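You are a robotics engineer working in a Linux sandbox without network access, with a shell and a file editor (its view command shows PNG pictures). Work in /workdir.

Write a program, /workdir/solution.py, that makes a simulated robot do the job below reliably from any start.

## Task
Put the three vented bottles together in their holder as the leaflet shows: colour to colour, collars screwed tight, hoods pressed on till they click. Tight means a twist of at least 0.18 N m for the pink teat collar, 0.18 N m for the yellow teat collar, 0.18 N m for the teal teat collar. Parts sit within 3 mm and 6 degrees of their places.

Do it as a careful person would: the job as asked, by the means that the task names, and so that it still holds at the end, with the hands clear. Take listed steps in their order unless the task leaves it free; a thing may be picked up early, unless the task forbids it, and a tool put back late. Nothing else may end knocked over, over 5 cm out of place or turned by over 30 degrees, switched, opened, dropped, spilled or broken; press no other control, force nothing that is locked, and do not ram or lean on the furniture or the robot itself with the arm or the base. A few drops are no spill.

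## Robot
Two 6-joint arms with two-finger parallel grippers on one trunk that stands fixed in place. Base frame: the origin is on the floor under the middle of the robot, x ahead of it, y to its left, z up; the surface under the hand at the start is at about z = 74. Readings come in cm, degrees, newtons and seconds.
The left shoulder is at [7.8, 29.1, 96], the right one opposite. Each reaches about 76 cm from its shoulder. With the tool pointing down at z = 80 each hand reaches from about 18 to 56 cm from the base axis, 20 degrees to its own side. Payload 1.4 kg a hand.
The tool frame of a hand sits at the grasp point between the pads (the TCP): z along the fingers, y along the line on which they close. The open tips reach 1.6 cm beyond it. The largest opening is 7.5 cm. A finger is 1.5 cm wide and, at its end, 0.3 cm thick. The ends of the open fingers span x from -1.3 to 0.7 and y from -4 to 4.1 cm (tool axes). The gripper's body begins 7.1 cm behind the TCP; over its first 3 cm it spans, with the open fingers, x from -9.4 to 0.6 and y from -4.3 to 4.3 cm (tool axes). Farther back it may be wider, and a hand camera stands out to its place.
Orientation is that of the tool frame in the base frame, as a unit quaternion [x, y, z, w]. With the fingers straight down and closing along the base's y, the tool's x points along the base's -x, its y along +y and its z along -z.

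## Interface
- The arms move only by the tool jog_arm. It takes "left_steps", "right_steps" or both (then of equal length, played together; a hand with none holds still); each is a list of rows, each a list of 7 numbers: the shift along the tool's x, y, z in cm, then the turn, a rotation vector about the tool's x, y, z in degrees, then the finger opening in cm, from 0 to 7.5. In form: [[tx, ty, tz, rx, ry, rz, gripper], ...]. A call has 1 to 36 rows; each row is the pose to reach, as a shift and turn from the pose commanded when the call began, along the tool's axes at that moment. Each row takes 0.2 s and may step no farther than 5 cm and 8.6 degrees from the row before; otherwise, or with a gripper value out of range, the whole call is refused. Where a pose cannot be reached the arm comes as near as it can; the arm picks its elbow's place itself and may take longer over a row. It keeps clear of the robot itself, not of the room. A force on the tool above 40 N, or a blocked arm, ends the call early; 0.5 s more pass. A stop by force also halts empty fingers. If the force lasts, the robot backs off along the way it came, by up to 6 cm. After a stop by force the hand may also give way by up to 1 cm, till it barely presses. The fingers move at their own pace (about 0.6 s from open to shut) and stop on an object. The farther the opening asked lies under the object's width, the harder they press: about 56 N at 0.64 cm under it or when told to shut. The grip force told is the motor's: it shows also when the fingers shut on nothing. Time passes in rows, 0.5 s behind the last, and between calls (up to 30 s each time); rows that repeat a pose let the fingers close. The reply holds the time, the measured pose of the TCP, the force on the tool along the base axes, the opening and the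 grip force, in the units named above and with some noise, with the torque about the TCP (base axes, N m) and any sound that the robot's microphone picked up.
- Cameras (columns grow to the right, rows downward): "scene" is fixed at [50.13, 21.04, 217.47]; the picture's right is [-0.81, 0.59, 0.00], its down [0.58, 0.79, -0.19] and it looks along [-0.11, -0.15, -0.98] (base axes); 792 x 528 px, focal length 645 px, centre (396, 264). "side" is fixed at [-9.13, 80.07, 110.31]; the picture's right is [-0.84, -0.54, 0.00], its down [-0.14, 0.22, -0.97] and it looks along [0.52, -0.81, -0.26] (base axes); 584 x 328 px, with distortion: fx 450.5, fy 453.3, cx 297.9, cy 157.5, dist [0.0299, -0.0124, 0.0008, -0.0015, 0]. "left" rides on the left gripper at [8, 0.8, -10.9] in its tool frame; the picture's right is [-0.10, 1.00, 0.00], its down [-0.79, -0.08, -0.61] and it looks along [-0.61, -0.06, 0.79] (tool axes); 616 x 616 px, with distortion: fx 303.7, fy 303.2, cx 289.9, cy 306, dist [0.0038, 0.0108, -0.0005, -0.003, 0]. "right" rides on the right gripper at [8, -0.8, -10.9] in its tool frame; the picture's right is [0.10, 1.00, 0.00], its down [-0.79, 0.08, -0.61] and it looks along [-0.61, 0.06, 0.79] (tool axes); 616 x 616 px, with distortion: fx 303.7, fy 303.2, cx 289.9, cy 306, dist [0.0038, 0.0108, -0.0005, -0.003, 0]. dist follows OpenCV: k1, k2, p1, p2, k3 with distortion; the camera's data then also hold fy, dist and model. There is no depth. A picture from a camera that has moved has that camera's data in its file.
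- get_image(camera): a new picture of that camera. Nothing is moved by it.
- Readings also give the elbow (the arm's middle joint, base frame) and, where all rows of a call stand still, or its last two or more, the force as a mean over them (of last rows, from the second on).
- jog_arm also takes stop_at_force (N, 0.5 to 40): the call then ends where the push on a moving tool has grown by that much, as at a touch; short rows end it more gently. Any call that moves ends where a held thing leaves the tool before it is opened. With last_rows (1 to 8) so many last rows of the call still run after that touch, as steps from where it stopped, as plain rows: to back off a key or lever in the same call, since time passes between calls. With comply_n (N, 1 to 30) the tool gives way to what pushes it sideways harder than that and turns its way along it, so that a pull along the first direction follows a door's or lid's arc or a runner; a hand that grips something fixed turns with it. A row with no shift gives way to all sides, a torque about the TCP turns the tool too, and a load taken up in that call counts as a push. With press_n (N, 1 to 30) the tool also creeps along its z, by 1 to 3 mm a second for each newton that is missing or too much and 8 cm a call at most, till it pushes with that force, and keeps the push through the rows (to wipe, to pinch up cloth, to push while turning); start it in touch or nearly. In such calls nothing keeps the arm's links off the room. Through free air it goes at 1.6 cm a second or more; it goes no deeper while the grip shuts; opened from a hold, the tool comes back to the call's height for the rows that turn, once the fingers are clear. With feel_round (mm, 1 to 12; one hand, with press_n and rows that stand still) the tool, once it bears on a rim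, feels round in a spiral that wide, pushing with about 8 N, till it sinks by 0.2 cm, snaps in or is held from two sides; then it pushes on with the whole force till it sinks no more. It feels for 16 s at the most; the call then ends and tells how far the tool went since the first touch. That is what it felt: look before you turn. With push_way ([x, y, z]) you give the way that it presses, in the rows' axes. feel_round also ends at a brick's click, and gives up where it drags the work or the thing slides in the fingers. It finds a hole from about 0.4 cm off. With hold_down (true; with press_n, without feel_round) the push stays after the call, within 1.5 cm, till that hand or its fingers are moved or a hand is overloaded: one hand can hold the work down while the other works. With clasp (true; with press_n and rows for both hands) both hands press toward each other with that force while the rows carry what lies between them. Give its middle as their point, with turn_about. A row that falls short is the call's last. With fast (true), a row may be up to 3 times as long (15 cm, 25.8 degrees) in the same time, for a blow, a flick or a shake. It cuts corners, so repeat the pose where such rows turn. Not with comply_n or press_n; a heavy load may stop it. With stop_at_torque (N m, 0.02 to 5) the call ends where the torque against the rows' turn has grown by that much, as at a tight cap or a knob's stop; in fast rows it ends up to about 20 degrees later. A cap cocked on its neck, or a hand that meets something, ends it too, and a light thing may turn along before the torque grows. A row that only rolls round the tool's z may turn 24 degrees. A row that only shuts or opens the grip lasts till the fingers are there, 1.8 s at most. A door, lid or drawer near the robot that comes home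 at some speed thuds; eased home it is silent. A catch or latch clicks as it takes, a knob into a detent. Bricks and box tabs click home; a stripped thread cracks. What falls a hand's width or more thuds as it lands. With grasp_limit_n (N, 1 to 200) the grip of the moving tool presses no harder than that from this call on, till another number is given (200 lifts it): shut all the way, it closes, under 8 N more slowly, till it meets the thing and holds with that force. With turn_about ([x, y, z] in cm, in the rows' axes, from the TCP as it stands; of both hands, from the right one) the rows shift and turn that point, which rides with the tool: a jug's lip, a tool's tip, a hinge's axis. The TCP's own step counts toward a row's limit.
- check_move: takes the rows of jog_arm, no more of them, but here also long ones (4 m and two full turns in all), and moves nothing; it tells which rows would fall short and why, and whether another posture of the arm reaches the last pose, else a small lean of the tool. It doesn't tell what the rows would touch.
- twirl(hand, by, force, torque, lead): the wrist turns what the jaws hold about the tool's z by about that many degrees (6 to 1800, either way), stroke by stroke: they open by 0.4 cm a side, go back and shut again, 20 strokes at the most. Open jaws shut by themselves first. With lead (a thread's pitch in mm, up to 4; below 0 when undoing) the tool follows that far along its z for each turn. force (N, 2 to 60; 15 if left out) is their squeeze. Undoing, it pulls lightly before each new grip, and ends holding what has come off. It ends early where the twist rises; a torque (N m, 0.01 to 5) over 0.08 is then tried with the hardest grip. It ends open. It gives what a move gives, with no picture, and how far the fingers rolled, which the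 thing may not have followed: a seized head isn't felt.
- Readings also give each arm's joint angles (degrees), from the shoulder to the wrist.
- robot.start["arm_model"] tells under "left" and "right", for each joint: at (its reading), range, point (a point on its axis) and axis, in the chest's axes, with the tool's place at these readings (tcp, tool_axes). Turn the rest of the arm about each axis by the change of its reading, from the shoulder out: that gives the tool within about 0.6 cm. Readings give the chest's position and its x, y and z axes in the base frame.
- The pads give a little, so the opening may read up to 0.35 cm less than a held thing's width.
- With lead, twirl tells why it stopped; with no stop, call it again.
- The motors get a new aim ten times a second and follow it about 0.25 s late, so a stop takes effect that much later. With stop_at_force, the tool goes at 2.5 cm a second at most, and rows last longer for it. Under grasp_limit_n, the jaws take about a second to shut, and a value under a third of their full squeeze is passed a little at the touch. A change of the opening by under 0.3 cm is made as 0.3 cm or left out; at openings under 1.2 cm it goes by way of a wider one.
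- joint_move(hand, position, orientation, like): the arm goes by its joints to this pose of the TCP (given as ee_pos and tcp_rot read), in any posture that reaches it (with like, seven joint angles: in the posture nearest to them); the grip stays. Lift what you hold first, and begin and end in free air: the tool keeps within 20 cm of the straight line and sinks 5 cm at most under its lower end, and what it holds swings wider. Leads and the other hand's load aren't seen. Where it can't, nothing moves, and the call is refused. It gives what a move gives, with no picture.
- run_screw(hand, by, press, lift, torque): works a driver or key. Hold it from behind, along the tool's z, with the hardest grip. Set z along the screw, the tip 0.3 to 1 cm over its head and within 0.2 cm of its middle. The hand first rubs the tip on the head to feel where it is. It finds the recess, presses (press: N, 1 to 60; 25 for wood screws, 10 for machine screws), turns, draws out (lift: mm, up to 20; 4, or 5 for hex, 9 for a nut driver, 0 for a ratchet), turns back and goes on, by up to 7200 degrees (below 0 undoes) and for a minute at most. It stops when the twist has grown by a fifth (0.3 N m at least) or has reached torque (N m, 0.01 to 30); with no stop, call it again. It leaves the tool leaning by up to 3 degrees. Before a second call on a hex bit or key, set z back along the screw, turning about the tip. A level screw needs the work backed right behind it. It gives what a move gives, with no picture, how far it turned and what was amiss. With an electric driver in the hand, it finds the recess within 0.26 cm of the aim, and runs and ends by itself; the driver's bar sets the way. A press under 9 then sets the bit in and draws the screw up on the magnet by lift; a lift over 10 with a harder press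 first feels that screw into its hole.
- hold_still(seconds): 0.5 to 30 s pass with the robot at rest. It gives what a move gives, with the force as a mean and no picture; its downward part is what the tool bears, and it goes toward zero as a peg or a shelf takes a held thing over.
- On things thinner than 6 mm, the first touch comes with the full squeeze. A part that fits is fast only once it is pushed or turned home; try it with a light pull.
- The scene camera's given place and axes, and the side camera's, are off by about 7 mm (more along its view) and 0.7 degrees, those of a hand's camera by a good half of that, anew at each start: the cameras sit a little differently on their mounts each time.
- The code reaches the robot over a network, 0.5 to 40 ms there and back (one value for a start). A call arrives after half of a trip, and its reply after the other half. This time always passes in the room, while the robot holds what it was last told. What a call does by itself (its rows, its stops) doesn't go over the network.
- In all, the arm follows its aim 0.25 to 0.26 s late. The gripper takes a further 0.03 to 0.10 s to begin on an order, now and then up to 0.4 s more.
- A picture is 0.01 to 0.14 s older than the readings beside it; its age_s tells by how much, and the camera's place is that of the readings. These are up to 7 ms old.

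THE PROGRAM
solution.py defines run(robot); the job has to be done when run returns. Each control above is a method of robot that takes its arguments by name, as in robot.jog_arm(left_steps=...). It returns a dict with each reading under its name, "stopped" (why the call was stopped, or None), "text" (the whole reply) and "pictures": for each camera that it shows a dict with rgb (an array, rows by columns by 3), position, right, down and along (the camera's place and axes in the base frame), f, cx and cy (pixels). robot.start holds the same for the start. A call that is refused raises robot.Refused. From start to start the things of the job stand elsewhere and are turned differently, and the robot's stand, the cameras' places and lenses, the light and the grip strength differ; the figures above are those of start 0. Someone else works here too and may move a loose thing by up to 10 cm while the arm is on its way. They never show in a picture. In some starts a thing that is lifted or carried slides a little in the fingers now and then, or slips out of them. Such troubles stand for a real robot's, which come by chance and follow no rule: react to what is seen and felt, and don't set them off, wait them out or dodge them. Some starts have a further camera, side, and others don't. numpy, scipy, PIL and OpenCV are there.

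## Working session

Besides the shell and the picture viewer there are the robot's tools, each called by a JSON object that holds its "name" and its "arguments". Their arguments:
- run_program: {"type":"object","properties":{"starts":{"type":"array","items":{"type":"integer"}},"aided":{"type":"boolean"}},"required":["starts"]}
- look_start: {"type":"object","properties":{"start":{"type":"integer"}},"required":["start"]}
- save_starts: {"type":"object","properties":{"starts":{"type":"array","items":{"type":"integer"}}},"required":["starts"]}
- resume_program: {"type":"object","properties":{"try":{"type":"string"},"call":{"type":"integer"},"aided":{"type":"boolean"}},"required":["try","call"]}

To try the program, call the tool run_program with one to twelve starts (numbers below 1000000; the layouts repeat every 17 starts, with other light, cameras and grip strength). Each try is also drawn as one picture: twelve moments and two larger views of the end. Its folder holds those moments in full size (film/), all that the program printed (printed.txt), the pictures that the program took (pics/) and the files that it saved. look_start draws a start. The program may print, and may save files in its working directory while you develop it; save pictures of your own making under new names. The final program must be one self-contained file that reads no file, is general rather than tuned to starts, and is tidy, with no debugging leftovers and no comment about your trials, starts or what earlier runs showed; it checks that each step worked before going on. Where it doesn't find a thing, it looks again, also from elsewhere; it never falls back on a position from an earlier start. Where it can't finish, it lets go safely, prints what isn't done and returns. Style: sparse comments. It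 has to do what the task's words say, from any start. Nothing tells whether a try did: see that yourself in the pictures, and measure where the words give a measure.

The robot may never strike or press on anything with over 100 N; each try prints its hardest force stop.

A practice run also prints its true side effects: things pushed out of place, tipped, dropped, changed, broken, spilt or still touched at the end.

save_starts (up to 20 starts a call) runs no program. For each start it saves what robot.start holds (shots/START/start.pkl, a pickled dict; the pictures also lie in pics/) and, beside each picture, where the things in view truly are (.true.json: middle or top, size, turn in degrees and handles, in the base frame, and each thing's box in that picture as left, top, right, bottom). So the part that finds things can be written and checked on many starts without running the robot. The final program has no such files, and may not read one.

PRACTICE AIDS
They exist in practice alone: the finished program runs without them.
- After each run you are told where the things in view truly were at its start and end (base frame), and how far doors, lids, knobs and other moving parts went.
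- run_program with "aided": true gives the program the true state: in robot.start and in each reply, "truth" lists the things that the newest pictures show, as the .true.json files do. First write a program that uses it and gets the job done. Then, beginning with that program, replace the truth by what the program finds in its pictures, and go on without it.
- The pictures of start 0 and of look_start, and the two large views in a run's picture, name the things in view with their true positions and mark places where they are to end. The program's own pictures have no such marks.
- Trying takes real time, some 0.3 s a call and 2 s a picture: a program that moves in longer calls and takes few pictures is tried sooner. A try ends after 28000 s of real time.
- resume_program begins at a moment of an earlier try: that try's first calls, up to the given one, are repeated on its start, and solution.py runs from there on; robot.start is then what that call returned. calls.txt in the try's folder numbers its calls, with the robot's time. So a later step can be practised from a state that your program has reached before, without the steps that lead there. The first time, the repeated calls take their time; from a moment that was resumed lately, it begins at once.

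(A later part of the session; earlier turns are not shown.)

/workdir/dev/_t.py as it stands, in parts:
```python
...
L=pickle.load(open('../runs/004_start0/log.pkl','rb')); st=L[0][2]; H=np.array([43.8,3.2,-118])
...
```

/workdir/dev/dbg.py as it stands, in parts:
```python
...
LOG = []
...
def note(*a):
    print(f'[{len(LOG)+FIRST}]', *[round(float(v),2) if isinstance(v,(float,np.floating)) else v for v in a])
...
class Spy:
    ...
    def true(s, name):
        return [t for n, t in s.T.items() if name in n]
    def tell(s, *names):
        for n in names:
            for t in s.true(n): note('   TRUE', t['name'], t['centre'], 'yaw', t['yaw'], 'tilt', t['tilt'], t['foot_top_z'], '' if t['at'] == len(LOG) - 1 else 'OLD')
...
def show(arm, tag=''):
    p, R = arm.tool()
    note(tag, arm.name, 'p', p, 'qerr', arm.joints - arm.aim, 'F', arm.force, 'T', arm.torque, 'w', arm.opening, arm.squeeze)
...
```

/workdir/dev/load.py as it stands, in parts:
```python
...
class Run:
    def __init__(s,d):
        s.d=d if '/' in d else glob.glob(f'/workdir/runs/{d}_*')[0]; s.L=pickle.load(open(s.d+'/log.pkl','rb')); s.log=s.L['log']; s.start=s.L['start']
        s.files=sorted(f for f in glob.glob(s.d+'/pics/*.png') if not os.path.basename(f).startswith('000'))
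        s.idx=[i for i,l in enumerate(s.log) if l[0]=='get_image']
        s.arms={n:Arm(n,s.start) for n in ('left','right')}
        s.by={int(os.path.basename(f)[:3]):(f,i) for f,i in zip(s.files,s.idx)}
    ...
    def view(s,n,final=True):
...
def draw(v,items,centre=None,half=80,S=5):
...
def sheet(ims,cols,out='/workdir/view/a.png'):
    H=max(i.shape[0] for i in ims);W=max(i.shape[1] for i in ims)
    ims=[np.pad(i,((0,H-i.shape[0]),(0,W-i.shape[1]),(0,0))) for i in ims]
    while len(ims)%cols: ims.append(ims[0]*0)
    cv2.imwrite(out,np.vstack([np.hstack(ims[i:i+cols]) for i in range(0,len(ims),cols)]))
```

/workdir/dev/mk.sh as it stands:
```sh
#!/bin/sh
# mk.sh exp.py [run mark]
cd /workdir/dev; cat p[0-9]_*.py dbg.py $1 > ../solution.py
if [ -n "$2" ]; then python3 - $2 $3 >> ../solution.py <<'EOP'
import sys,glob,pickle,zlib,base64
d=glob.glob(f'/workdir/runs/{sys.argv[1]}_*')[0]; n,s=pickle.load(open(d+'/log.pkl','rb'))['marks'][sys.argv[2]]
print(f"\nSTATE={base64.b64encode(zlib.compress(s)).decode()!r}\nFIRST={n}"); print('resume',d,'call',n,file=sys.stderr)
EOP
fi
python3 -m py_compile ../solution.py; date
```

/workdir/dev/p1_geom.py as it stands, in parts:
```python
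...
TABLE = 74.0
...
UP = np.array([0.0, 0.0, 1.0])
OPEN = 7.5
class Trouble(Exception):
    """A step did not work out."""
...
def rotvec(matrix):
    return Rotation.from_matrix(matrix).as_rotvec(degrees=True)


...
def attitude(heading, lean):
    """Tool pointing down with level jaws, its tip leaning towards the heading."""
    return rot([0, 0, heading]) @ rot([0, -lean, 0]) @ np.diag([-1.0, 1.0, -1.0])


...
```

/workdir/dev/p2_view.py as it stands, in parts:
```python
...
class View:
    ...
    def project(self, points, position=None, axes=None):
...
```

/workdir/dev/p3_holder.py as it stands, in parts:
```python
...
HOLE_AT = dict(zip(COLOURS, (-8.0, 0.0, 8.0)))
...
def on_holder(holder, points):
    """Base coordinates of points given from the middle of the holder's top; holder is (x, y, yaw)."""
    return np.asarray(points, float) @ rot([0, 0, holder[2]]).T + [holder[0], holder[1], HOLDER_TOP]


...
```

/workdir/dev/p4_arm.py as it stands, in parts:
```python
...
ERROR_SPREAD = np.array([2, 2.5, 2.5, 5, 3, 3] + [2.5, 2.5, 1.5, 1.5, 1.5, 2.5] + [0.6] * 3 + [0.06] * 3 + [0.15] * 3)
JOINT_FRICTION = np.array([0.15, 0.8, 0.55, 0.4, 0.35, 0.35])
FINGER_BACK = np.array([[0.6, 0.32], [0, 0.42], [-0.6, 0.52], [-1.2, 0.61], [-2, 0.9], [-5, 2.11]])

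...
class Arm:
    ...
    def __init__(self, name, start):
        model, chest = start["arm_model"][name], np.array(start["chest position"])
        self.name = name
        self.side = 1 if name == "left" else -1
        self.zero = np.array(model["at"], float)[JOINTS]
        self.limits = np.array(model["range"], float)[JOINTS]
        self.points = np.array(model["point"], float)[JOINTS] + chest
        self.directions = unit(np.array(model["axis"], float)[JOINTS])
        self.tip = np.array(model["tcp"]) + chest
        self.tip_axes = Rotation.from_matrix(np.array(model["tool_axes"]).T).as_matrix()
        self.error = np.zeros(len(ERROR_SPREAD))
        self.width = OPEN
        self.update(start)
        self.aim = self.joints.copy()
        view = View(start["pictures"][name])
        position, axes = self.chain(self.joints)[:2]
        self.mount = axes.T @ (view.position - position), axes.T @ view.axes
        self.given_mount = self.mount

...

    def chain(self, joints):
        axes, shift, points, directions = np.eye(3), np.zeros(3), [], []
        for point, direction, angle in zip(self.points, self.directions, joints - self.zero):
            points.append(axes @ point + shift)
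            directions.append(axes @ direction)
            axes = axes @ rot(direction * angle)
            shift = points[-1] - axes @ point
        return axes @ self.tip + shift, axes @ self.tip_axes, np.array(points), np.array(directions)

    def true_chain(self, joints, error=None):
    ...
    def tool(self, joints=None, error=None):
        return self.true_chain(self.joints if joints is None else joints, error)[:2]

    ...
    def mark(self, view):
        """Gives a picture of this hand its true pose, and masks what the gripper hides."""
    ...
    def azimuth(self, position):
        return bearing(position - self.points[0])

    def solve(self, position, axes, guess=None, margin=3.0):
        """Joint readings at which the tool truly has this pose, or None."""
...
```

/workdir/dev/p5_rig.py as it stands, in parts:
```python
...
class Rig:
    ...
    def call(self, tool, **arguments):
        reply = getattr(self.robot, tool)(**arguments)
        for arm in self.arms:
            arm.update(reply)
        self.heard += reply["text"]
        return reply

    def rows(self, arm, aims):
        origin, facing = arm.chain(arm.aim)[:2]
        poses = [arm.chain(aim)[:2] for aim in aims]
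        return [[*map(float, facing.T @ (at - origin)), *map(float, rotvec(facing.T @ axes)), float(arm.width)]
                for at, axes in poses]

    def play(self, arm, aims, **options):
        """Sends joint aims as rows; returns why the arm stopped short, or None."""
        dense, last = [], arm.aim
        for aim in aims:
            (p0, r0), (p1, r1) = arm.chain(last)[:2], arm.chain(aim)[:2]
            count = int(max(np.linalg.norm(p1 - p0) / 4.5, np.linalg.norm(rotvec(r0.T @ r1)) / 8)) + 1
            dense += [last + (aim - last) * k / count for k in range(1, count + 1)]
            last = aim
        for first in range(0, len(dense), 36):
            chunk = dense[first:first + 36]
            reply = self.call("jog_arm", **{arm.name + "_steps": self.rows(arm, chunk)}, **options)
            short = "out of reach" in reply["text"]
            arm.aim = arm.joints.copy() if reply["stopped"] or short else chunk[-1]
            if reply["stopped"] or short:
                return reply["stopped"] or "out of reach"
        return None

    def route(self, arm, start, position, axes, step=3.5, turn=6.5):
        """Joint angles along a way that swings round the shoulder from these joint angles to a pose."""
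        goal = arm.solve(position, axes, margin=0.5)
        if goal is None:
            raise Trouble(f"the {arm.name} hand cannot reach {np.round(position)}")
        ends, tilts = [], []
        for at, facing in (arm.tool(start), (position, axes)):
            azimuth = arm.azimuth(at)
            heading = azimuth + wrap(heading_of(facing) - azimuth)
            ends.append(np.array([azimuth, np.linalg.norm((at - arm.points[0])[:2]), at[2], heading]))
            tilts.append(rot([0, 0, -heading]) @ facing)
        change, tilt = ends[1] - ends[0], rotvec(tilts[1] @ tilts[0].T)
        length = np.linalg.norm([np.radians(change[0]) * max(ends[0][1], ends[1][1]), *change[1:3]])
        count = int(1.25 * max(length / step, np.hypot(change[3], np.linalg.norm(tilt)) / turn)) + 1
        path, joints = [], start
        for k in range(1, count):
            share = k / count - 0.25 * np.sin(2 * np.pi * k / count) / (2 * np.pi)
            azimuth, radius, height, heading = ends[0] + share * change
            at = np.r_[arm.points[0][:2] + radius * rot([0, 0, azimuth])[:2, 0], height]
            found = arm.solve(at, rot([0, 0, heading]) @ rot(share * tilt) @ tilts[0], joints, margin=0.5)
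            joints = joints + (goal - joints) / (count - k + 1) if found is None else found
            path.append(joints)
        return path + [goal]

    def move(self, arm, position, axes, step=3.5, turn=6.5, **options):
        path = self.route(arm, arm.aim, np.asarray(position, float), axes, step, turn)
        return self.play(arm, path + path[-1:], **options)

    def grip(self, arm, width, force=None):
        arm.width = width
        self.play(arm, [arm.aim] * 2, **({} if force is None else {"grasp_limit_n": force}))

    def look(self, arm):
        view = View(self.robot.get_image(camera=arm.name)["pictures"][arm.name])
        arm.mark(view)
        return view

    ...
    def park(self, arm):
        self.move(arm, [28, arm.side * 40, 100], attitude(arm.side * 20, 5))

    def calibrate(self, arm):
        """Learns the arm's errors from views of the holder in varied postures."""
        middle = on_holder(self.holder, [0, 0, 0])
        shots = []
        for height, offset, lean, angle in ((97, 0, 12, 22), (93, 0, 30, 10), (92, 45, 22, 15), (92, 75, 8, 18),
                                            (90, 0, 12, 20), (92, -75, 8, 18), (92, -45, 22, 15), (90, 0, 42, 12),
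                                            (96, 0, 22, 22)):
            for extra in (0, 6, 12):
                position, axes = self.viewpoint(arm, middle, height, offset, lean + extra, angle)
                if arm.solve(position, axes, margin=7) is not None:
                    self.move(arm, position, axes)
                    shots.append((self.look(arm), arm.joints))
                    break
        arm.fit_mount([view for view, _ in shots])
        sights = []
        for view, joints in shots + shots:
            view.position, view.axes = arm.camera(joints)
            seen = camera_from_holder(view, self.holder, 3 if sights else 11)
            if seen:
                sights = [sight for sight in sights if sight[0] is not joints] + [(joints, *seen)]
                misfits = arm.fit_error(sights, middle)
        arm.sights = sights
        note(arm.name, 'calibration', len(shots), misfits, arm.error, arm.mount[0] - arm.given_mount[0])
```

View /workdir/view/a.png

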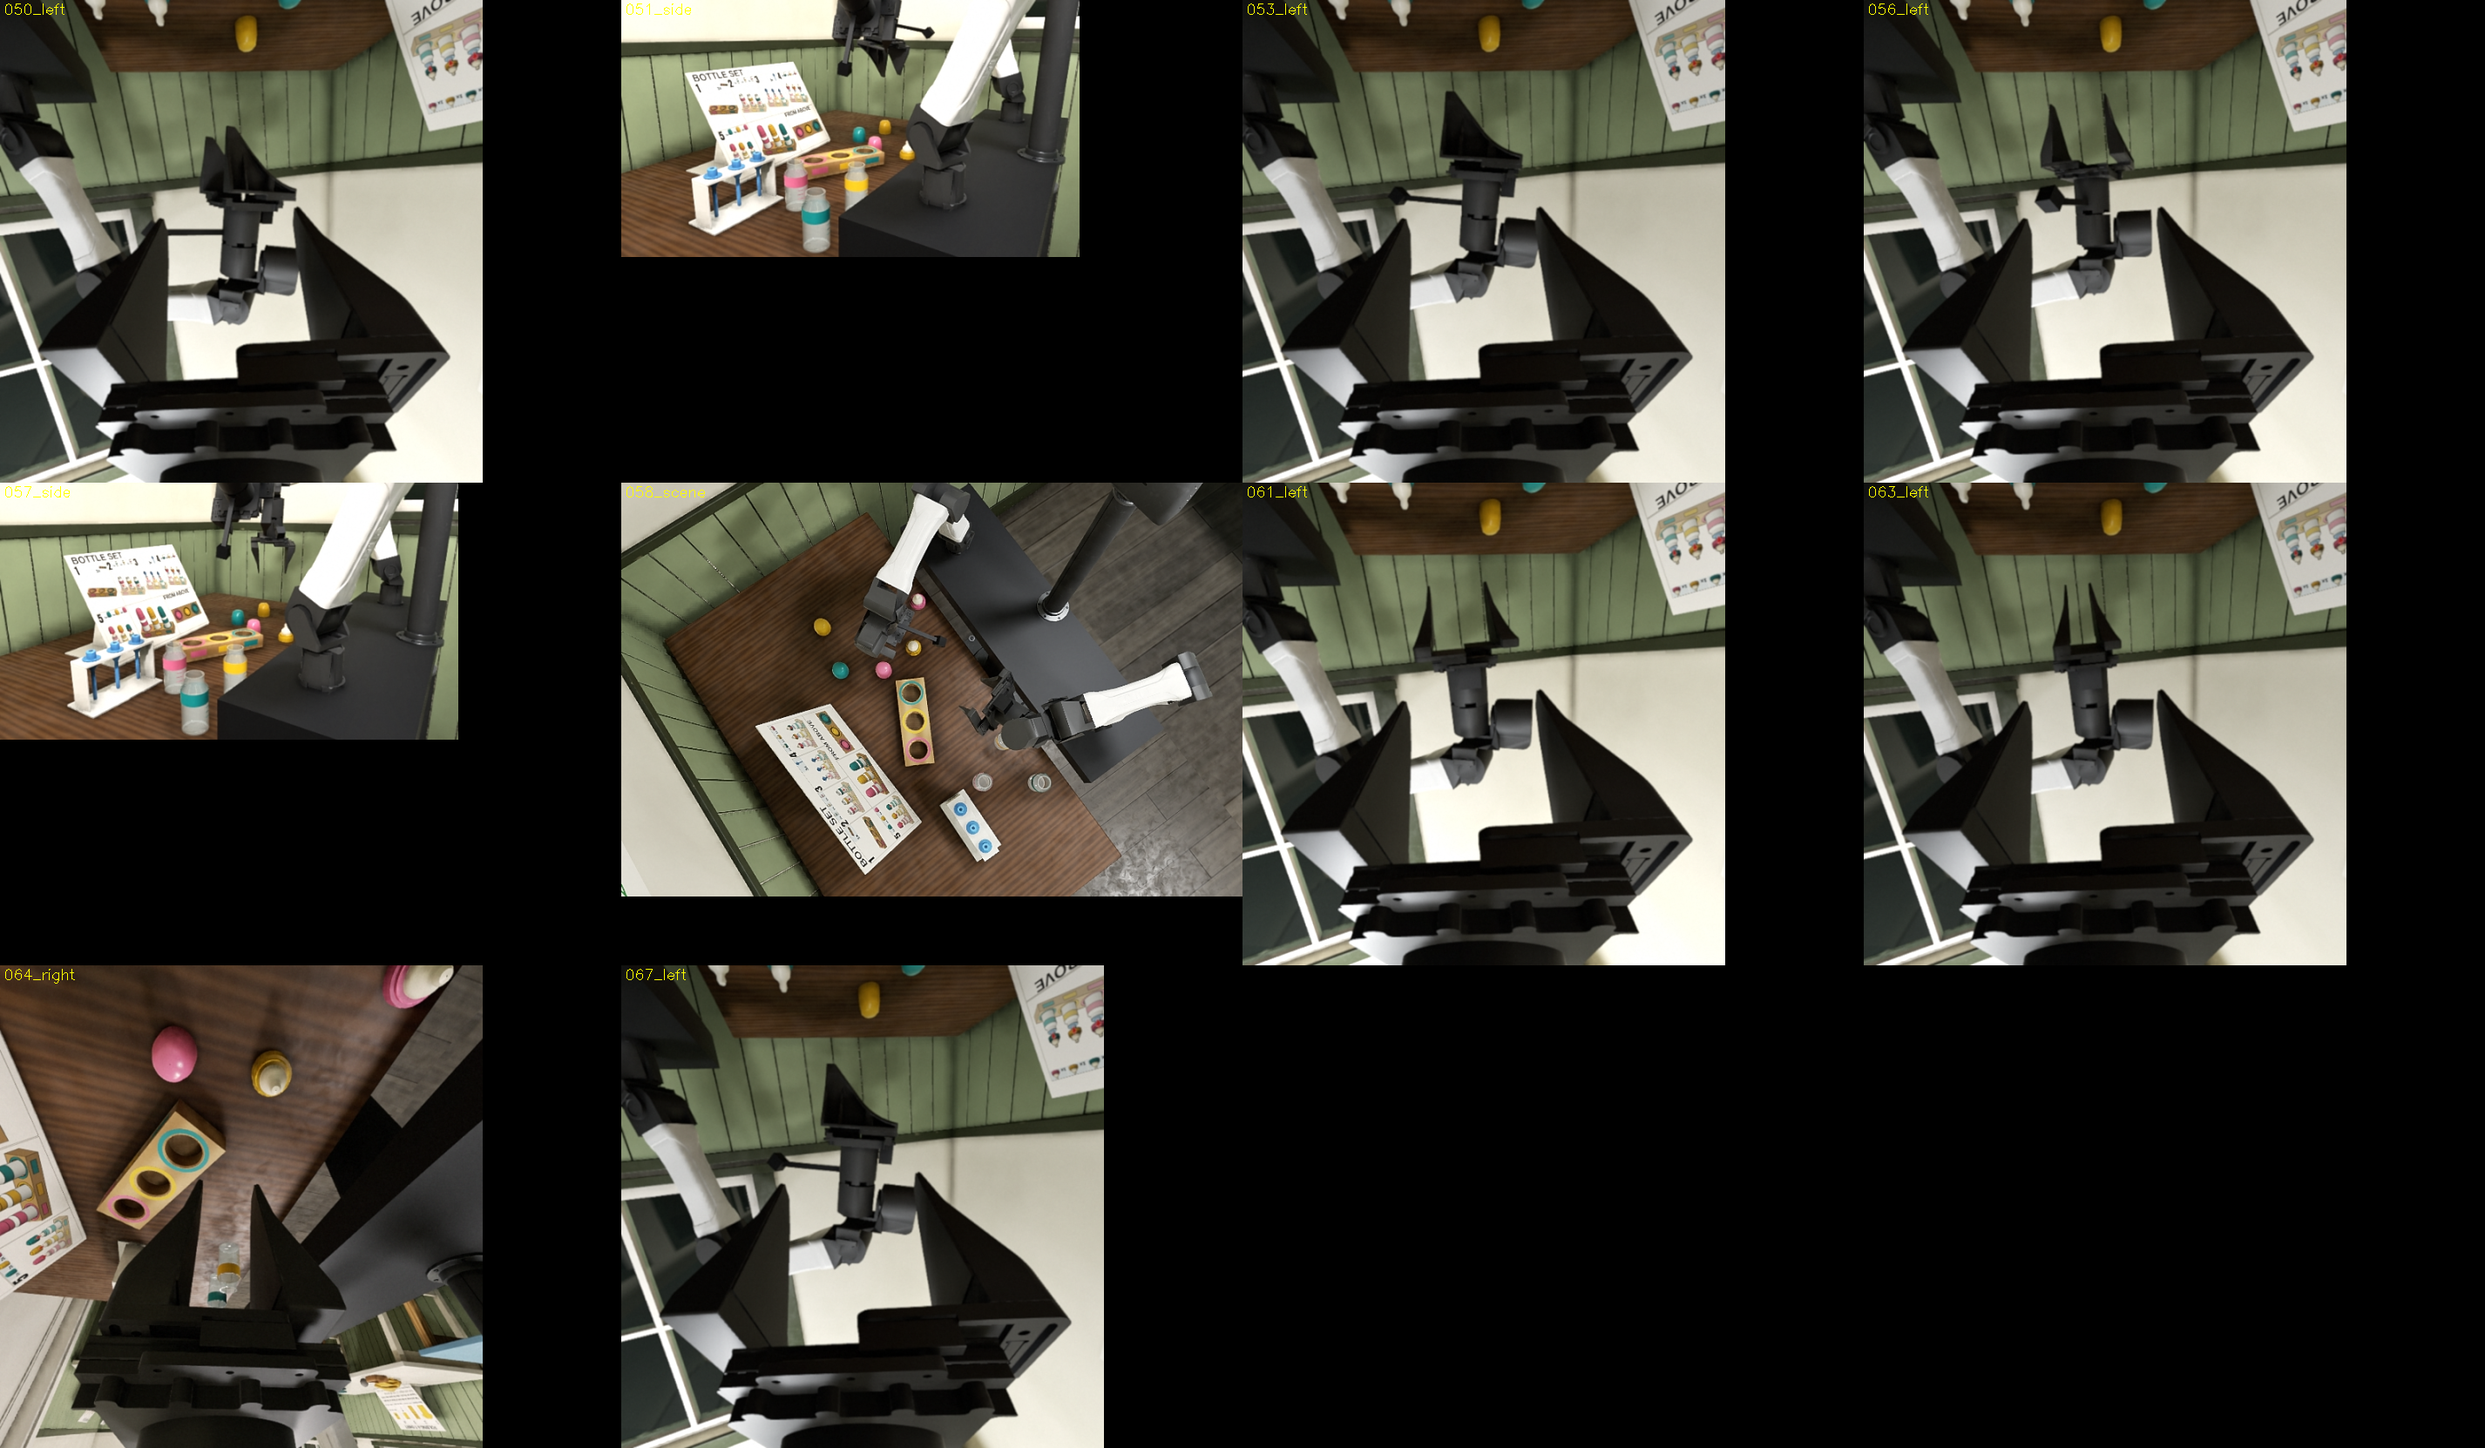

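```bash
cd /workdir/dev; python3 - <<'EOF'
s=open('load.py').read()
s=s.replace("s.start=s.L['start']","s.start=s.L['start'] or pickle.load(open('/workdir/shots/%s/start.pkl'%s.d.split('start')[-1],'rb'))")
open('load.py','w').write(s)
EOF
cat > t2.py <<'EOF'
exec(open('load.py').read())
r=Run('008'); ims=[]
for n in (53,61):
    v=r.view(n); st=r.log[r.by[n][1]][3]['right']; R=r.arms['right']; R.error=st['error']; P,A=R.tool(st['joints'])
    if n==53: G=np.array([[x,0,z] for x in np.arange(-16,13,2.) for z in np.arange(-28,3,2.)])
    else: G=np.array([[-4.4,y,z] for y in np.arange(-10,11,2.) for z in np.arange(-28,3,2.)])
    ax=(np.abs(G[:,[0,1][n==61]])%10<.1)|(np.abs(G[:,2])%10<.1)
    pts=R.true_chain(st['joints'])[2]; print((pts-P)@A)
    ims.append(draw(v,[(v.project(P+G[ax]@A.T),(0,0,255)),(v.project(P+G[~ax]@A.T),(0,255,0))],v.project(P+A@[-3,0,-12]),150,3))
sheet(ims,2)
EOF
python3 t2.py
```

```text
[[ 37.05  -4.44  -2.62]
 [ 34.41  -4.19  -6.32]
 [ 20.24  -2.89 -28.56]
 [ -4.42  -0.09 -24.03]
 [ -8.33   0.44 -16.63]
 [ -4.41   0.   -13.1 ]]
[[ 11.07  35.72   1.64]
 [  9.7   33.84  -2.27]
 [  2.12  24.35 -25.72]
 [ -5.62   0.41 -23.91]
 [ -5.67  -3.74 -16.63]
 [ -4.41   0.   -13.1 ]]
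```

View /workdir/view/a.png

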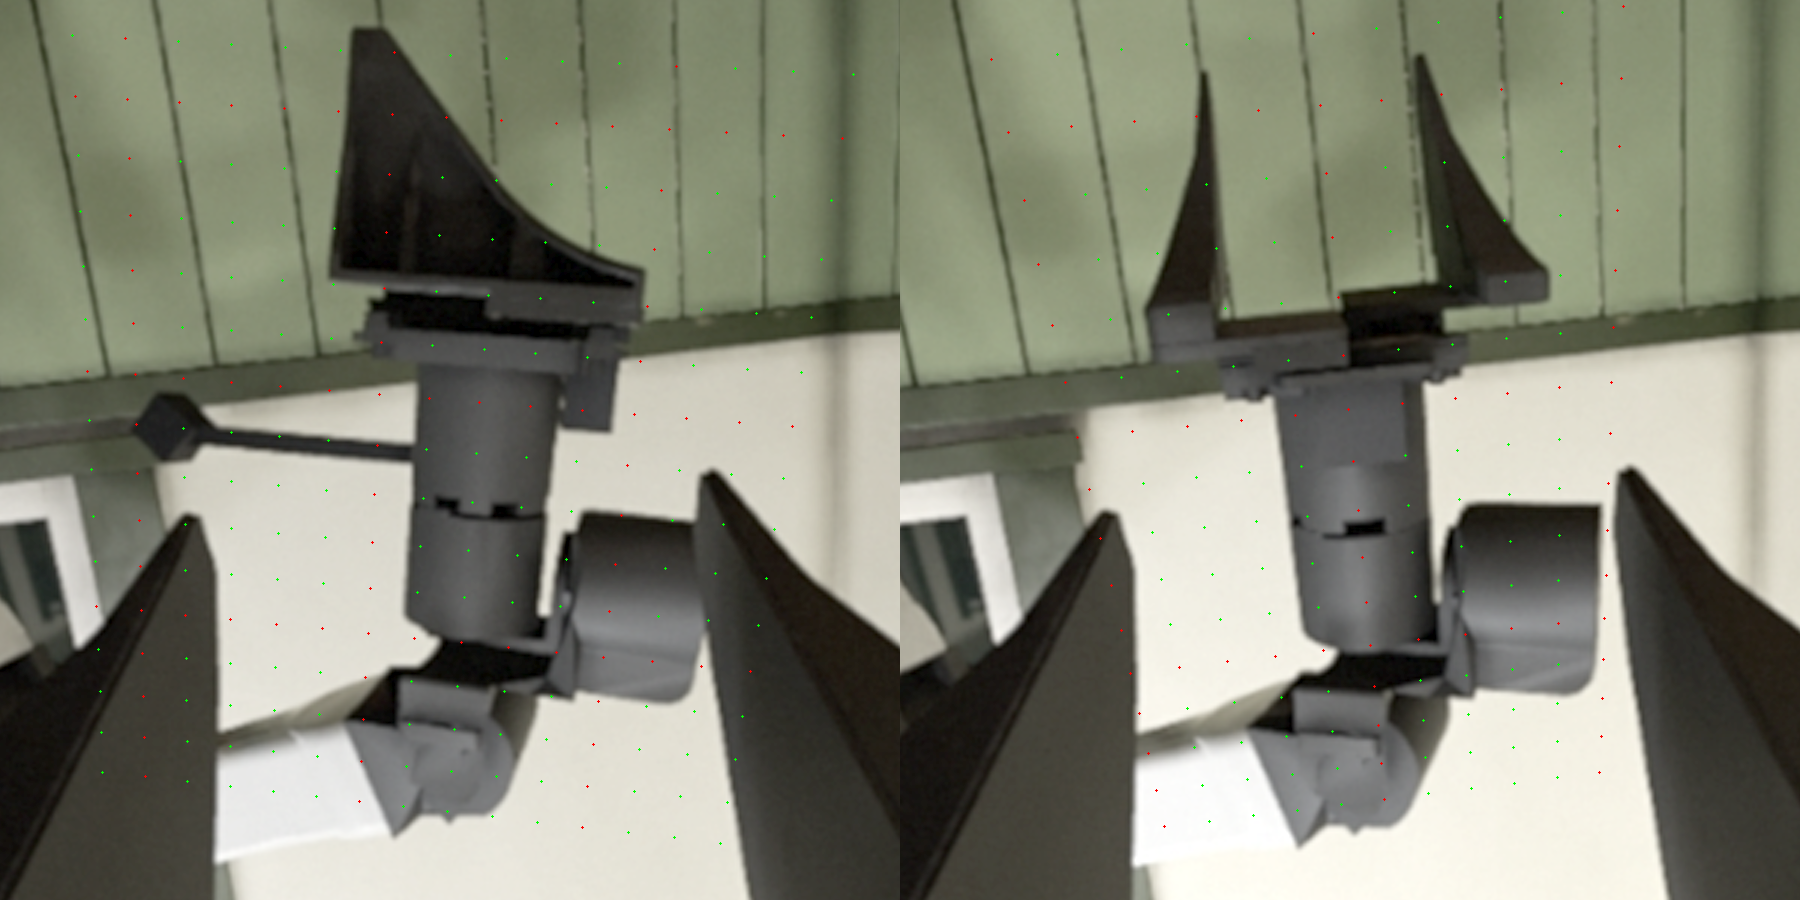

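```bash
cd /workdir/dev; python3 - <<'EOF'
s=open('p4_arm.py').read()
s=s.replace("JOINT_FRICTION = np.array([0.15, 0.8, 0.55, 0.4, 0.35, 0.35])\n","")
s=s.replace("        self.aim = self.joints.copy()\n","""        self.aim = self.goal = self.joints
        self.drag, self.sag = np.zeros(6), np.zeros(6)
        self.friction = np.array([0.2, 0.85, 0.65, 0.4, 0.45, 0.45])
""")
open('p4_arm.py','w').write(s)
s=open('p5_rig.py').read()
a=s.index('    def play('); b=s.index('    def route(')
s=s[:a]+'''    def play(self, arm, goals, **options):
        """Moves through joint angles, leading each joint by its friction; returns why it stopped short, or None."""
        aims, last = [], arm.aim
        for goal in goals:
            arm.drag, arm.goal = np.clip(arm.drag + (goal - arm.goal) / 0.25, -1, 1), goal
            aim = goal + arm.drag * arm.friction + arm.sag
            (p0, r0), (p1, r1) = arm.chain(last)[:2], arm.chain(aim)[:2]
            count = int(max(np.linalg.norm(p1 - p0) / 4.8, np.linalg.norm(rotvec(r0.T @ r1)) / 8.3)) + 1
            aims += [last + (aim - last) * k / count for k in range(1, count + 1)]
            last = aim
        for first in range(0, len(aims), 36):
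            chunk = aims[first:first + 36]
            reply = self.call("jog_arm", **{arm.name + "_steps": self.rows(arm, chunk)}, **options)
            arm.aim = chunk[-1]
            if reply["stopped"] or "out of reach" in reply["text"]:
                arm.aim = arm.goal = arm.joints
                return reply["stopped"] or "out of reach"
        return None

    def settle(self, arm, position, axes, tolerance=0.1):
        """Comes down on a pose, and again until friction lets the tool rest close to it."""
        goal, high = arm.solve(position, axes, margin=0.5), arm.solve(position + 2 * UP, axes, margin=0.5)
        if goal is None or high is None:
            raise Trouble(f"the {arm.name} hand cannot reach {np.round(position)}")
        back = np.where(goal - high < -0.2, -1, 1) * np.maximum(np.abs(goal - high), arm.friction + 0.7)
        for _ in range(6):
            self.play(arm, [goal - back * share for share in (1, 1, 0.6, 0.25, 0, 0)])
            arm.learn(0.4)
            if np.linalg.norm((arm.tool()[0] - position) * [1, 1, 0.3]) < tolerance:
                break

    def resync(self, arm, position, axes):
        """Goes to a nearby pose in free air by a call that needs no knowledge of the present command."""
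        goal = arm.solve(position, axes, arm.joints, margin=0.5)
        at, facing = arm.chain(goal)[:2]
        self.call("joint_move", hand=arm.name, position=at.tolist(), like=np.insert(goal, 2, 0).tolist(),
                  orientation=Rotation.from_matrix(facing).as_quat().tolist())
        arm.aim = arm.goal = goal
        arm.drag = np.zeros(6)

'''+s[b:]
s=s.replace('''        path = self.route(arm, arm.aim, np.asarray(position, float), axes, step, turn)
        return self.play(arm, path + path[-1:], **options)
''','''        path = self.route(arm, arm.goal, np.asarray(position, float), axes, step, turn)
        stopped = self.play(arm, path + path[-1:], **options)
        if not stopped and len(path) > 3 and step > 2:
            arm.learn(0.15)
        return stopped
''')
s=s.replace("self.play(arm, [arm.aim] * 2,","self.play(arm, [arm.goal] * 2,")
s=s.replace("        arm.sights = sights\n","")
open('p5_rig.py','w').write(s)
s=open('p4_arm.py').read()
s=s.replace('''    def chain(self, joints):''','''    def learn(self, rate):
        """Adapts the friction and sag of the joints to where a free move came to rest."""
        lag = np.clip(self.goal - self.joints, -1, 1) * (np.abs(self.drag) > 0.99)
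        self.friction = np.clip(self.friction + 0.6 * rate * lag * self.drag, 0.05, 2.5)
        self.sag = self.sag + 0.4 * rate * lag

    def chain(self, joints):''')
open('p4_arm.py','w').write(s)
EOF
cat > e6.py <<'EOF'
def experiment(g, spy):
    t=spy.true('holder')[0]; g.holder=np.array([*t['centre'][:2],t['yaw']])
    for a in g.arms: g.park(a)
    for a in g.arms:
        g.calibrate(a); g.park(a); note(a.friction,a.sag)
    spy.mark('cal')
    L,R=g.left,g.right
    for col,lean in (('pink',25),('yellow',25),('teal',30)):
        b=np.array([*spy.true(col+' vented')[0]['centre'][:2],TABLE+7.2])
        ax=attitude(L.azimuth(b),lean)
        g.move(L,[*b[:2],95],ax); g.settle(L,b+[0,0,5.5],ax); show(L,'hover'); 
        g.move(L,b,ax,step=1.5); show(L,'down'); g.look(L); spy.tell(col+' vented')
        g.grip(L,0,20); show(L,'grip'); g.look(L); spy.tell(col+' vented')
        g.move(L,[*b[:2],95],ax); show(L,'lift'); g.look(L); spy.tell(col+' vented')
        h=on_holder(g.holder,[HOLE_AT[col],0,0]); ax=attitude(L.azimuth(h),lean)
        g.move(L,[*h[:2],95],ax); g.settle(L,h+[0,0,8.2],ax); show(L,'over'); g.look(L); note(h); spy.tell(col+' vented')
        spy.mark('over_'+col)
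        for z in (7,6,5,4.4,4,3.6,3.2,2.8):
            st=g.move(L,h+[0,0,z],ax,step=.5); show(L,f'z{z} {st}')
        g.look(L); spy.tell(col+' vented','holder')
        g.grip(L,6.5); g.move(L,h+[0,0,10],ax); g.look(L); spy.tell(col+' vented','holder')
        g.move(L,[*h[:2],95],ax); g.grip(L,OPEN)
    spy.mark('bottles')
EOF
./mk.sh e6.py
```

```text
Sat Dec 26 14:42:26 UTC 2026
```

{"name": "run_program", "arguments": {"starts": [0], "aided": true}}

```text
start 0: the program ran to its end; ended at 162 s after 122 calls; force stops 0; side effects: none; picture: runs/009_start0/film.png
truly, at the start (base frame, cm): bottle holder middle [43.8, 3.2, 75.8], turned -118.0 degrees; pink vented bottle middle [38.4, 27.5, 79.2], turned -104.0 degrees; vent tube middle [47.6, 40.5, 80.2], turned -91.0 degrees; yellow vented bottle middle [26.8, 21.9, 79.2], turned -70.0 degrees; vent tube middle [47.6, 35.0, 80.2], turned -91.0 degrees; teal vented bottle middle [25.9, 36.5, 79.2], turned -63.0 degrees; vent tube middle [47.5, 29.5, 80.2], turned -91.0 degrees; pink teat collar middle [22.6, -25.9, 76.6], turned -4.0 degrees; pink bottle hood middle [42.6, -14.4, 76.3], turned -16.0 degrees; yellow teat collar middle [31.8, -15.1, 76.6], turned 30.0 degrees; yellow bottle hood middle [50.1, -35.3, 76.3], turned -37.0 degrees; teal teat collar middle [31.9, -26.9, 76.6], turned -22.0 degrees; teal bottle hood middle [52.9, -21.4, 76.3], turned 18.0 degrees; drying stand middle [47.6, 35.0, 78.8], turned -91.0 degrees; leaflet middle [68.9, 6.5, 87.3], turned -86.0 degrees
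truly, at the end (base frame, cm): bottle holder middle [43.8, 3.2, 75.8], turned -118.0 degrees; pink vented bottle middle [47.7, 10.4, 80.3], turned -126.0 degrees; vent tube middle [47.6, 40.5, 80.2], turned -91.0 degrees; yellow vented bottle middle [43.9, 3.3, 80.3], turned -85.0 degrees; vent tube middle [47.6, 35.0, 80.2], turned -91.0 degrees; teal vented bottle middle [25.9, 36.5, 79.2], turned -63.0 degrees; vent tube middle [47.5, 29.5, 80.2], turned -91.0 degrees; pink teat collar middle [22.6, -25.9, 76.6], turned -4.0 degrees; pink bottle hood middle [42.6, -14.4, 76.3], turned -16.0 degrees; yellow teat collar middle [31.8, -15.1, 76.6], turned 30.0 degrees; yellow bottle hood middle [50.1, -35.3, 76.3], turned -37.0 degrees; teal teat collar middle [31.9, -26.9, 76.6], turned -22.0 degrees; teal bottle hood middle [52.9, -21.4, 76.3], turned 18.0 degrees; leaflet middle [68.9, 6.5, 87.3], turned -86.0 degrees; drying stand middle [47.6, 35.0, 78.8], turned -91.0 degrees
-1.4  0.4] T [0.03 0.07 0.  ] w 7.47 0.1
[98] jog_arm left hand out of reach, approached as far as the arm can: row 1 (row 1: the arm would meet the robot's body; short by 1.2 cm and 1.0 degrees)
[98] down left p [26.08 36.64 92.94] qerr [0. 0. 0. 0. 0. 0.] F [ 0.4 -0.9  1.1] T [0.01 0.06 0.01] w 7.47 0.2
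[99]    TRUE teal vented bottle [25.9, 36.5, 79.2] yaw -63.0 tilt 0 [74.0, 84.4] 
[100] grip left p [26.03 36.65 92.4 ] qerr [-0.36  0.58 -0.01  0.14 -0.55 -0.53] F [0.8 0.5 1.9] T [0.01 0.07 0.01] w 5.98 0.0
[101]    TRUE teal vented bottle [25.9, 36.5, 79.2] yaw -63.0 tilt 0 [74.0, 84.4] 
[102] lift left p [25.95 36.34 94.72] qerr [ 0.24  0.59  0.88 -0.7  -0.37 -0.05] F [-1.5  0.6 -3.1] T [ 0.01 -0.05 -0.06] w 4.49 0.0
[103]    TRUE teal vented bottle [25.9, 36.5, 79.2] yaw -63.0 tilt 0 [74.0, 84.4] 
[107] over left p [40.03 -3.92 85.92] qerr [-0.12 -0.8  -0.28  0.24 -1.14 -0.2 ] F [ 0.6 -0.2  1.9] T [ 0.    0.06 -0.06] w 0.0 0.1
[108] [40.04 -3.86 77.7 ]
[108]    TRUE teal vented bottle [25.9, 36.5, 79.2] yaw -63.0 tilt 0 [74.0, 84.4] 
[108] MARK over_teal
[109] z7 None left p [39.99 -3.92 84.74] qerr [-0.11 -0.86 -0.24  0.23 -1.24 -0.1 ] F [-0.2  0.8  1.6] T [ 0.01  0.07 -0.05] w 0.0 0.1
[110] z6 None left p [39.95 -3.93 83.76] qerr [-0.07 -1.01 -0.01  0.04 -1.26 -0.11] F [0.6 0.7 1.9] T [ 0.04  0.05 -0.02] w 0.0 0.1
[111] z5 None left p [39.89 -3.94 82.53] qerr [-0.02 -0.68 -0.04 -0.02 -1.26 -0.02] F [-1.2  1.3  1.3] T [ 0.01  0.04 -0.08] w 0.0 0.0
[112] z4.4 None left p [39.95 -4.01 82.12] qerr [-0.01 -0.77 -0.35  0.26 -1.27 -0.03] F [-0.7 -0.2  2.6] T [ 0.02  0.05 -0.05] w 0.0 0.0
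[113] z4 None left p [39.95 -4.01 81.68] qerr [-0.01 -0.76 -0.25  0.12 -1.27 -0.03] F [1.1 0.  1.8] T [ 0.    0.04 -0.01] w 0.0 0.0
[114] z3.6 None left p [39.9  -3.98 81.3 ] qerr [ 0.03 -0.86 -0.15  0.17 -1.19 -0.03] F [ 0.3 -0.2  1.3] T [ 0.04  0.06 -0.02] w 0.0 0.1
[115] z3.2 None left p [39.85 -3.95 80.9 ] qerr [ 0.06 -0.93 -0.05  0.19 -1.17 -0.04] F [-0.1  0.2  1.9] T [ 0.05  0.04 -0.01] w 0.0 0.1
[116] z2.8 None left p [39.86 -3.98 80.49] qerr [ 0.07 -0.91 -0.04  0.08 -1.18 -0.04] F [ 0.1 -0.2  0.5] T [ 0.03  0.06 -0.06] w 0.0 0.1
[117]    TRUE teal vented bottle [25.9, 36.5, 79.2] yaw -63.0 tilt 0 [74.0, 84.4] 
[117]    TRUE bottle holder [43.8, 3.2, 75.8] yaw -118.0 tilt 0 [74.0, 77.7] 
[120]    TRUE teal vented bottle [25.9, 36.5, 79.2] yaw -63.0 tilt 0 [74.0, 84.4] 
[120]    TRUE bottle holder [43.8, 3.2, 75.8] yaw -118.0 tilt 0 [74.0, 77.7] 
[122] MARK bottles
```

```bash
cd /workdir; cut -c1-200 runs/009_start0/printed.txt | head -40
```

```text
[20] left calibration 9 [1.   0.76 0.53 2.68 2.46 1.32 1.38 1.33 1.83] [ 0.37 -0.4   1.81  1.33  2.48 -0.9   0.92 -0.59  0.38  0.18 -0.56 -0.72  0.28 -0.38  0.19  0.09  0.04 -0.   -0.08  0.02 -0.05] [
[21] [0.22 0.78 0.51 0.38 0.48 0.39] [-0.02 -0.06  0.03 -0.04  0.02  0.02]
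[35] right calibration 7 [0.69 1.29 0.84 2.18 0.98 1.54 1.3 ] [ 0.24  0.73 -0.18 -7.01 -0.76  1.59 -2.96 -1.17  0.24 -0.8  -0.22 -0.45 -0.07 -0.3   0.09  0.02 -0.01 -0.01 -0.    0.03  0.01] [-0.1  -0.
[36] [0.22 0.74 0.58 0.48 0.44 0.47] [-0.02 -0.03 -0.04  0.05 -0.   -0.02]
[36] MARK cal
[41] hover left p [38.38 27.55 86.7 ] qerr [-0.27 -0.72 -0.33  0.56 -0.34 -0.32] F [-0.2  0.3  1.6] T [-0.02  0.07 -0.06] w 7.5 0.1
[42] down left p [38.41 27.46 81.21] qerr [-0.17 -0.74 -0.33  0.52 -0.34 -0.21] F [-0.7  0.2  0.6] T [-0.01  0.03  0.06] w 7.5 0.2
[43]    TRUE pink vented bottle [38.4, 27.5, 79.2] yaw -104.0 tilt 0 [74.0, 84.4] 
[44] grip left p [38.23 27.48 81.06] qerr [-0.17 -0.6  -0.13  0.5  -0.34 -0.21] F [-3.2  0.7  0.8] T [-0.02  0.    0.04] w 4.53 15.6
[45]    TRUE pink vented bottle [38.4, 27.6, 79.2] yaw -105.0 tilt 0 [74.0, 84.4] 
[46] lift left p [38.27 27.41 95.05] qerr [ 0.08  0.62  0.51 -0.13 -0.2   0.01] F [-2.9  1.2 -3. ] T [-0.02 -0.06 -0.02] w 4.51 16.7
[47]    TRUE pink vented bottle [38.1, 27.5, 93.2] yaw -105.0 tilt 0 [88.0, 98.4] 
[49] over left p [47.55 10.28 85.95] qerr [-0.2  -0.63 -0.59  0.9  -0.27 -0.29] F [ 0.1 -0.5  2.1] T [ 0.04  0.04 -0.06] w 4.51 16.8
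[50] [47.56 10.26 77.7 ]
[50]    TRUE pink vented bottle [47.6, 10.5, 84.1] yaw -126.0 tilt 0 [78.9, 89.3] 
[50] MARK over_pink
[51] z7 None left p [47.53 10.25 84.8 ] qerr [-0.2  -0.72 -0.62  1.02 -0.34 -0.29] F [-0.5  0.   0.9] T [ 0.    0.01 -0.04] w 4.51 16.1
[52] z6 None left p [47.53 10.22 83.69] qerr [-0.13 -0.56 -0.63  0.92 -0.23 -0.2 ] F [-0.4  0.9  1.7] T [ 0.03  0.05 -0.03] w 4.51 16.1
[53] z5 None left p [47.58 10.21 82.71] qerr [-0.15 -0.53 -0.72  0.9  -0.24 -0.21] F [0.1 0.5 1.5] T [0.02 0.02 0.03] w 4.51 16.8
[54] z4.4 None left p [47.52 10.21 82.18] qerr [-0.12 -0.66 -0.7   1.08 -0.25 -0.21] F [ 0.5 -0.2  3.4] T [ 0.03  0.13 -0.04] w 4.51 16.4
[55] z4 None left p [47.52 10.18 82.15] qerr [-0.08 -1.06 -0.99  1.75 -0.27 -0.21] F [0.4 0.9 4.9] T [ 0.04  0.21 -0.04] w 4.51 16.5
[56] z3.6 None left p [47.57 10.2  82.11] qerr [-0.14 -1.49 -1.17  2.21 -0.25 -0.22] F [0.6 0.1 6.2] T [ 0.07  0.15 -0.01] w 4.51 17.0
[57] z3.2 None left p [47.58 10.16 82.07] qerr [-0.1  -1.9  -1.42  2.8  -0.26 -0.22] F [ 0.9 -0.7  8.8] T [0.11 0.24 0.  ] w 4.51 16.5
[58] z2.8 None left p [47.64 10.16 82.05] qerr [-0.14 -2.37 -1.57  3.21 -0.25 -0.23] F [-0.6  1.5 10.5] T [0.08 0.19 0.03] w 4.51 16.6
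[59]    TRUE pink vented bottle [47.7, 10.3, 80.3] yaw -126.0 tilt 0 [75.1, 85.5] 
[59]    TRUE bottle holder [43.8, 3.2, 75.8] yaw -118.0 tilt 0 [74.0, 77.7] 
[62]    TRUE pink vented bottle [47.7, 10.4, 80.3] yaw -126.0 tilt 0 [75.1, 85.5] 
[62]    TRUE bottle holder [43.8, 3.2, 75.8] yaw -118.0 tilt 0 [74.0, 77.7] 
[66] hover left p [26.75 21.9  86.63] qerr [-0.32 -0.29 -0.61  0.85 -0.52 -0.43] F [0.  2.5 1.4] T [-0.01  0.02 -0.05] w 7.5 0.1
[67] down left p [26.73 21.93 81.22] qerr [-0.43 -0.45 -0.75  1.26 -0.61 -0.4 ] F [0.4 1.  2.1] T [ 0.    0.05 -0.03] w 7.5 0.2
[68]    TRUE yellow vented bottle [26.8, 21.9, 79.2] yaw -70.0 tilt 0 [74.0, 84.4] 
[69] grip left p [26.73 22.05 81.06] qerr [-0.55 -0.43 -0.15  0.34 -0.39 -0.4 ] F [-0.1 -0.5  0.1] T [ 0.03 -0.06  0.03] w 4.58 16.2
[70]    TRUE yellow vented bottle [26.8, 22.0, 79.2] yaw -71.0 tilt 0 [74.0, 84.4] 
[71] lift left p [26.66 21.97 95.04] qerr [ 0.07  0.28  0.64 -0.11 -0.12 -0.08] F [-0.2  1.2 -1.6] T [ 0.   -0.09 -0.03] w 4.58 16.6
[72]    TRUE yellow vented bottle [26.4, 22.1, 93.2] yaw -71.0 tilt 0 [88.0, 98.4] 
[75] over left p [43.79  3.25 86.06] qerr [-0.21 -0.94 -0.18  0.62 -0.39 -0.59] F [0.7 0.  0.7] T [ 0.04  0.04 -0.02] w 4.58 16.9
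[76] [43.8  3.2 77.7]
[76]    TRUE yellow vented bottle [43.8, 3.5, 84.2] yaw -85.0 tilt 0 [78.9, 89.4] 
[76] MARK over_yellow
[77] z7 None left p [43.78  3.24 84.74] qerr [-0.22 -0.89 -0.13  0.57 -0.38 -0.39] F [0.3 0.7 0.8] T [ 0.02  0.03 -0.05] w 4.58 16.3
```

```bash
cd /workdir/dev; python3 - <<'EOF'
s=open('p5_rig.py').read()
a=s.index('    def grip('); b=s.index('    def look(')
s=s[:a]+'''    def grip(self, arm, width, force=200):
        arm.width = width
        self.call("jog_arm", **{arm.name + "_steps": [[0, 0, 0, 0, 0, 0, float(width)]] * 2}, grasp_limit_n=force)

'''+s[b:]
open('p5_rig.py','w').write(s)
EOF
cat > e7.py <<'EOF'
def experiment(g, spy):
    L,R=g.left,g.right
    p,ax=L.tool(); g.resync(L,p+UP,ax)
    for col,lean,v in (('pink',25,[47.55,29.5]),('yellow',25,[47.6,35.0])):
        ax=attitude(L.azimuth(np.r_[v,0]),lean); b=np.r_[v,83.87+.95]-ax[:,2]
        g.grip(L,3.2)
        g.move(L,[*b[:2],94],ax); g.settle(L,b+[0,0,1.8],ax); g.look(L)
        g.move(L,b,ax,step=.7); show(L,'down')
        g.grip(L,0,15); show(L,'grip'); g.look(L)
        g.move(L,[*b[:2],96.5],ax,step=1.5); show(L,'lift'); g.look(L)
        note([t for t in LOG[-1][2]['truth'] if 'tube' in t['name'] and t['centre'][2]>85])
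        ax=attitude(L.azimuth(on_holder(g.holder,[HOLE_AT[col],0,0])),lean); h=np.r_[spy.true(col+' vented')[0]['centre'][:2],85.5+.19+.95]-ax[:,2]
        g.move(L,h+[0,0,10],ax); g.settle(L,h+[0,0,9],ax); g.look(L); note(h+ax[:,2],[t for t in LOG[-1][2]['truth'] if 'tube' in t['name'] and t['centre'][2]>85])
        for z in (5,2,1,.5,0,-.4,-.8):
            st=g.move(L,h+[0,0,z],ax,step=.8); show(L,f'z{z} {st}')
        g.grip(L,3.2); g.move(L,h+[0,0,5],ax); g.look(L); note([t for t in LOG[-1][2]['truth'] if 'tube' in t['name']]); spy.tell(col+' vented')
        g.move(L,h+[0,0,9],ax)
    g.grip(L,OPEN); g.park(L)
    spy.mark('vents')
    col='yellow'; lean=20
    c=np.r_[spy.true(col+' teat')[0]['centre'][:2],TABLE+.95]; ax=attitude(R.azimuth(c)+20,lean); b=c-ax[:,2]
    g.move(R,[*b[:2],92],ax); g.settle(R,b+[0,0,5],ax); g.move(R,b,ax,step=1); show(R,'down')
    g.grip(R,0,25); show(R,'grip'); g.move(R,[*b[:2],92],ax); g.look(R); spy.tell(col+' teat'); note(R.tool()[0]+R.tool()[1][:,2]+[0,0,2.6-.95])
    t=np.r_[spy.true(col+' vented')[0]['centre'][:2],85.5+.95]; ax=attitude(R.azimuth(t)+45,lean); h=t-ax[:,2]
    g.move(R,h+[0,0,5],ax); g.settle(R,h+[0,0,2],ax); g.look(R); spy.tell(col+' teat',col+' vented')
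    spy.mark('over')
    for z in (1,.4,0,-.4,-.8,-1.2,-1.6):
        st=g.move(R,h+[0,0,z],ax,step=.5); show(R,f'z{z} {st}')
    g.look(R); spy.tell(col+' teat',col+' vented')
    spy.mark('on')
    for k in range(1,7):
        ax=attitude(R.azimuth(t)+45-15*k,lean); g.move(R,t-ax[:,2]-[0,0,1.6],ax,turn=5); show(R,f'turn{k}')
        if k%2==0: g.look(R); spy.tell(col+' teat',col+' vented','holder')
    spy.mark('turned')
EOF
./mk.sh e7.py 009 bottles
```

```text
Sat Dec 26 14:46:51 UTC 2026resume /workdir/runs/009_start0 call 122
```

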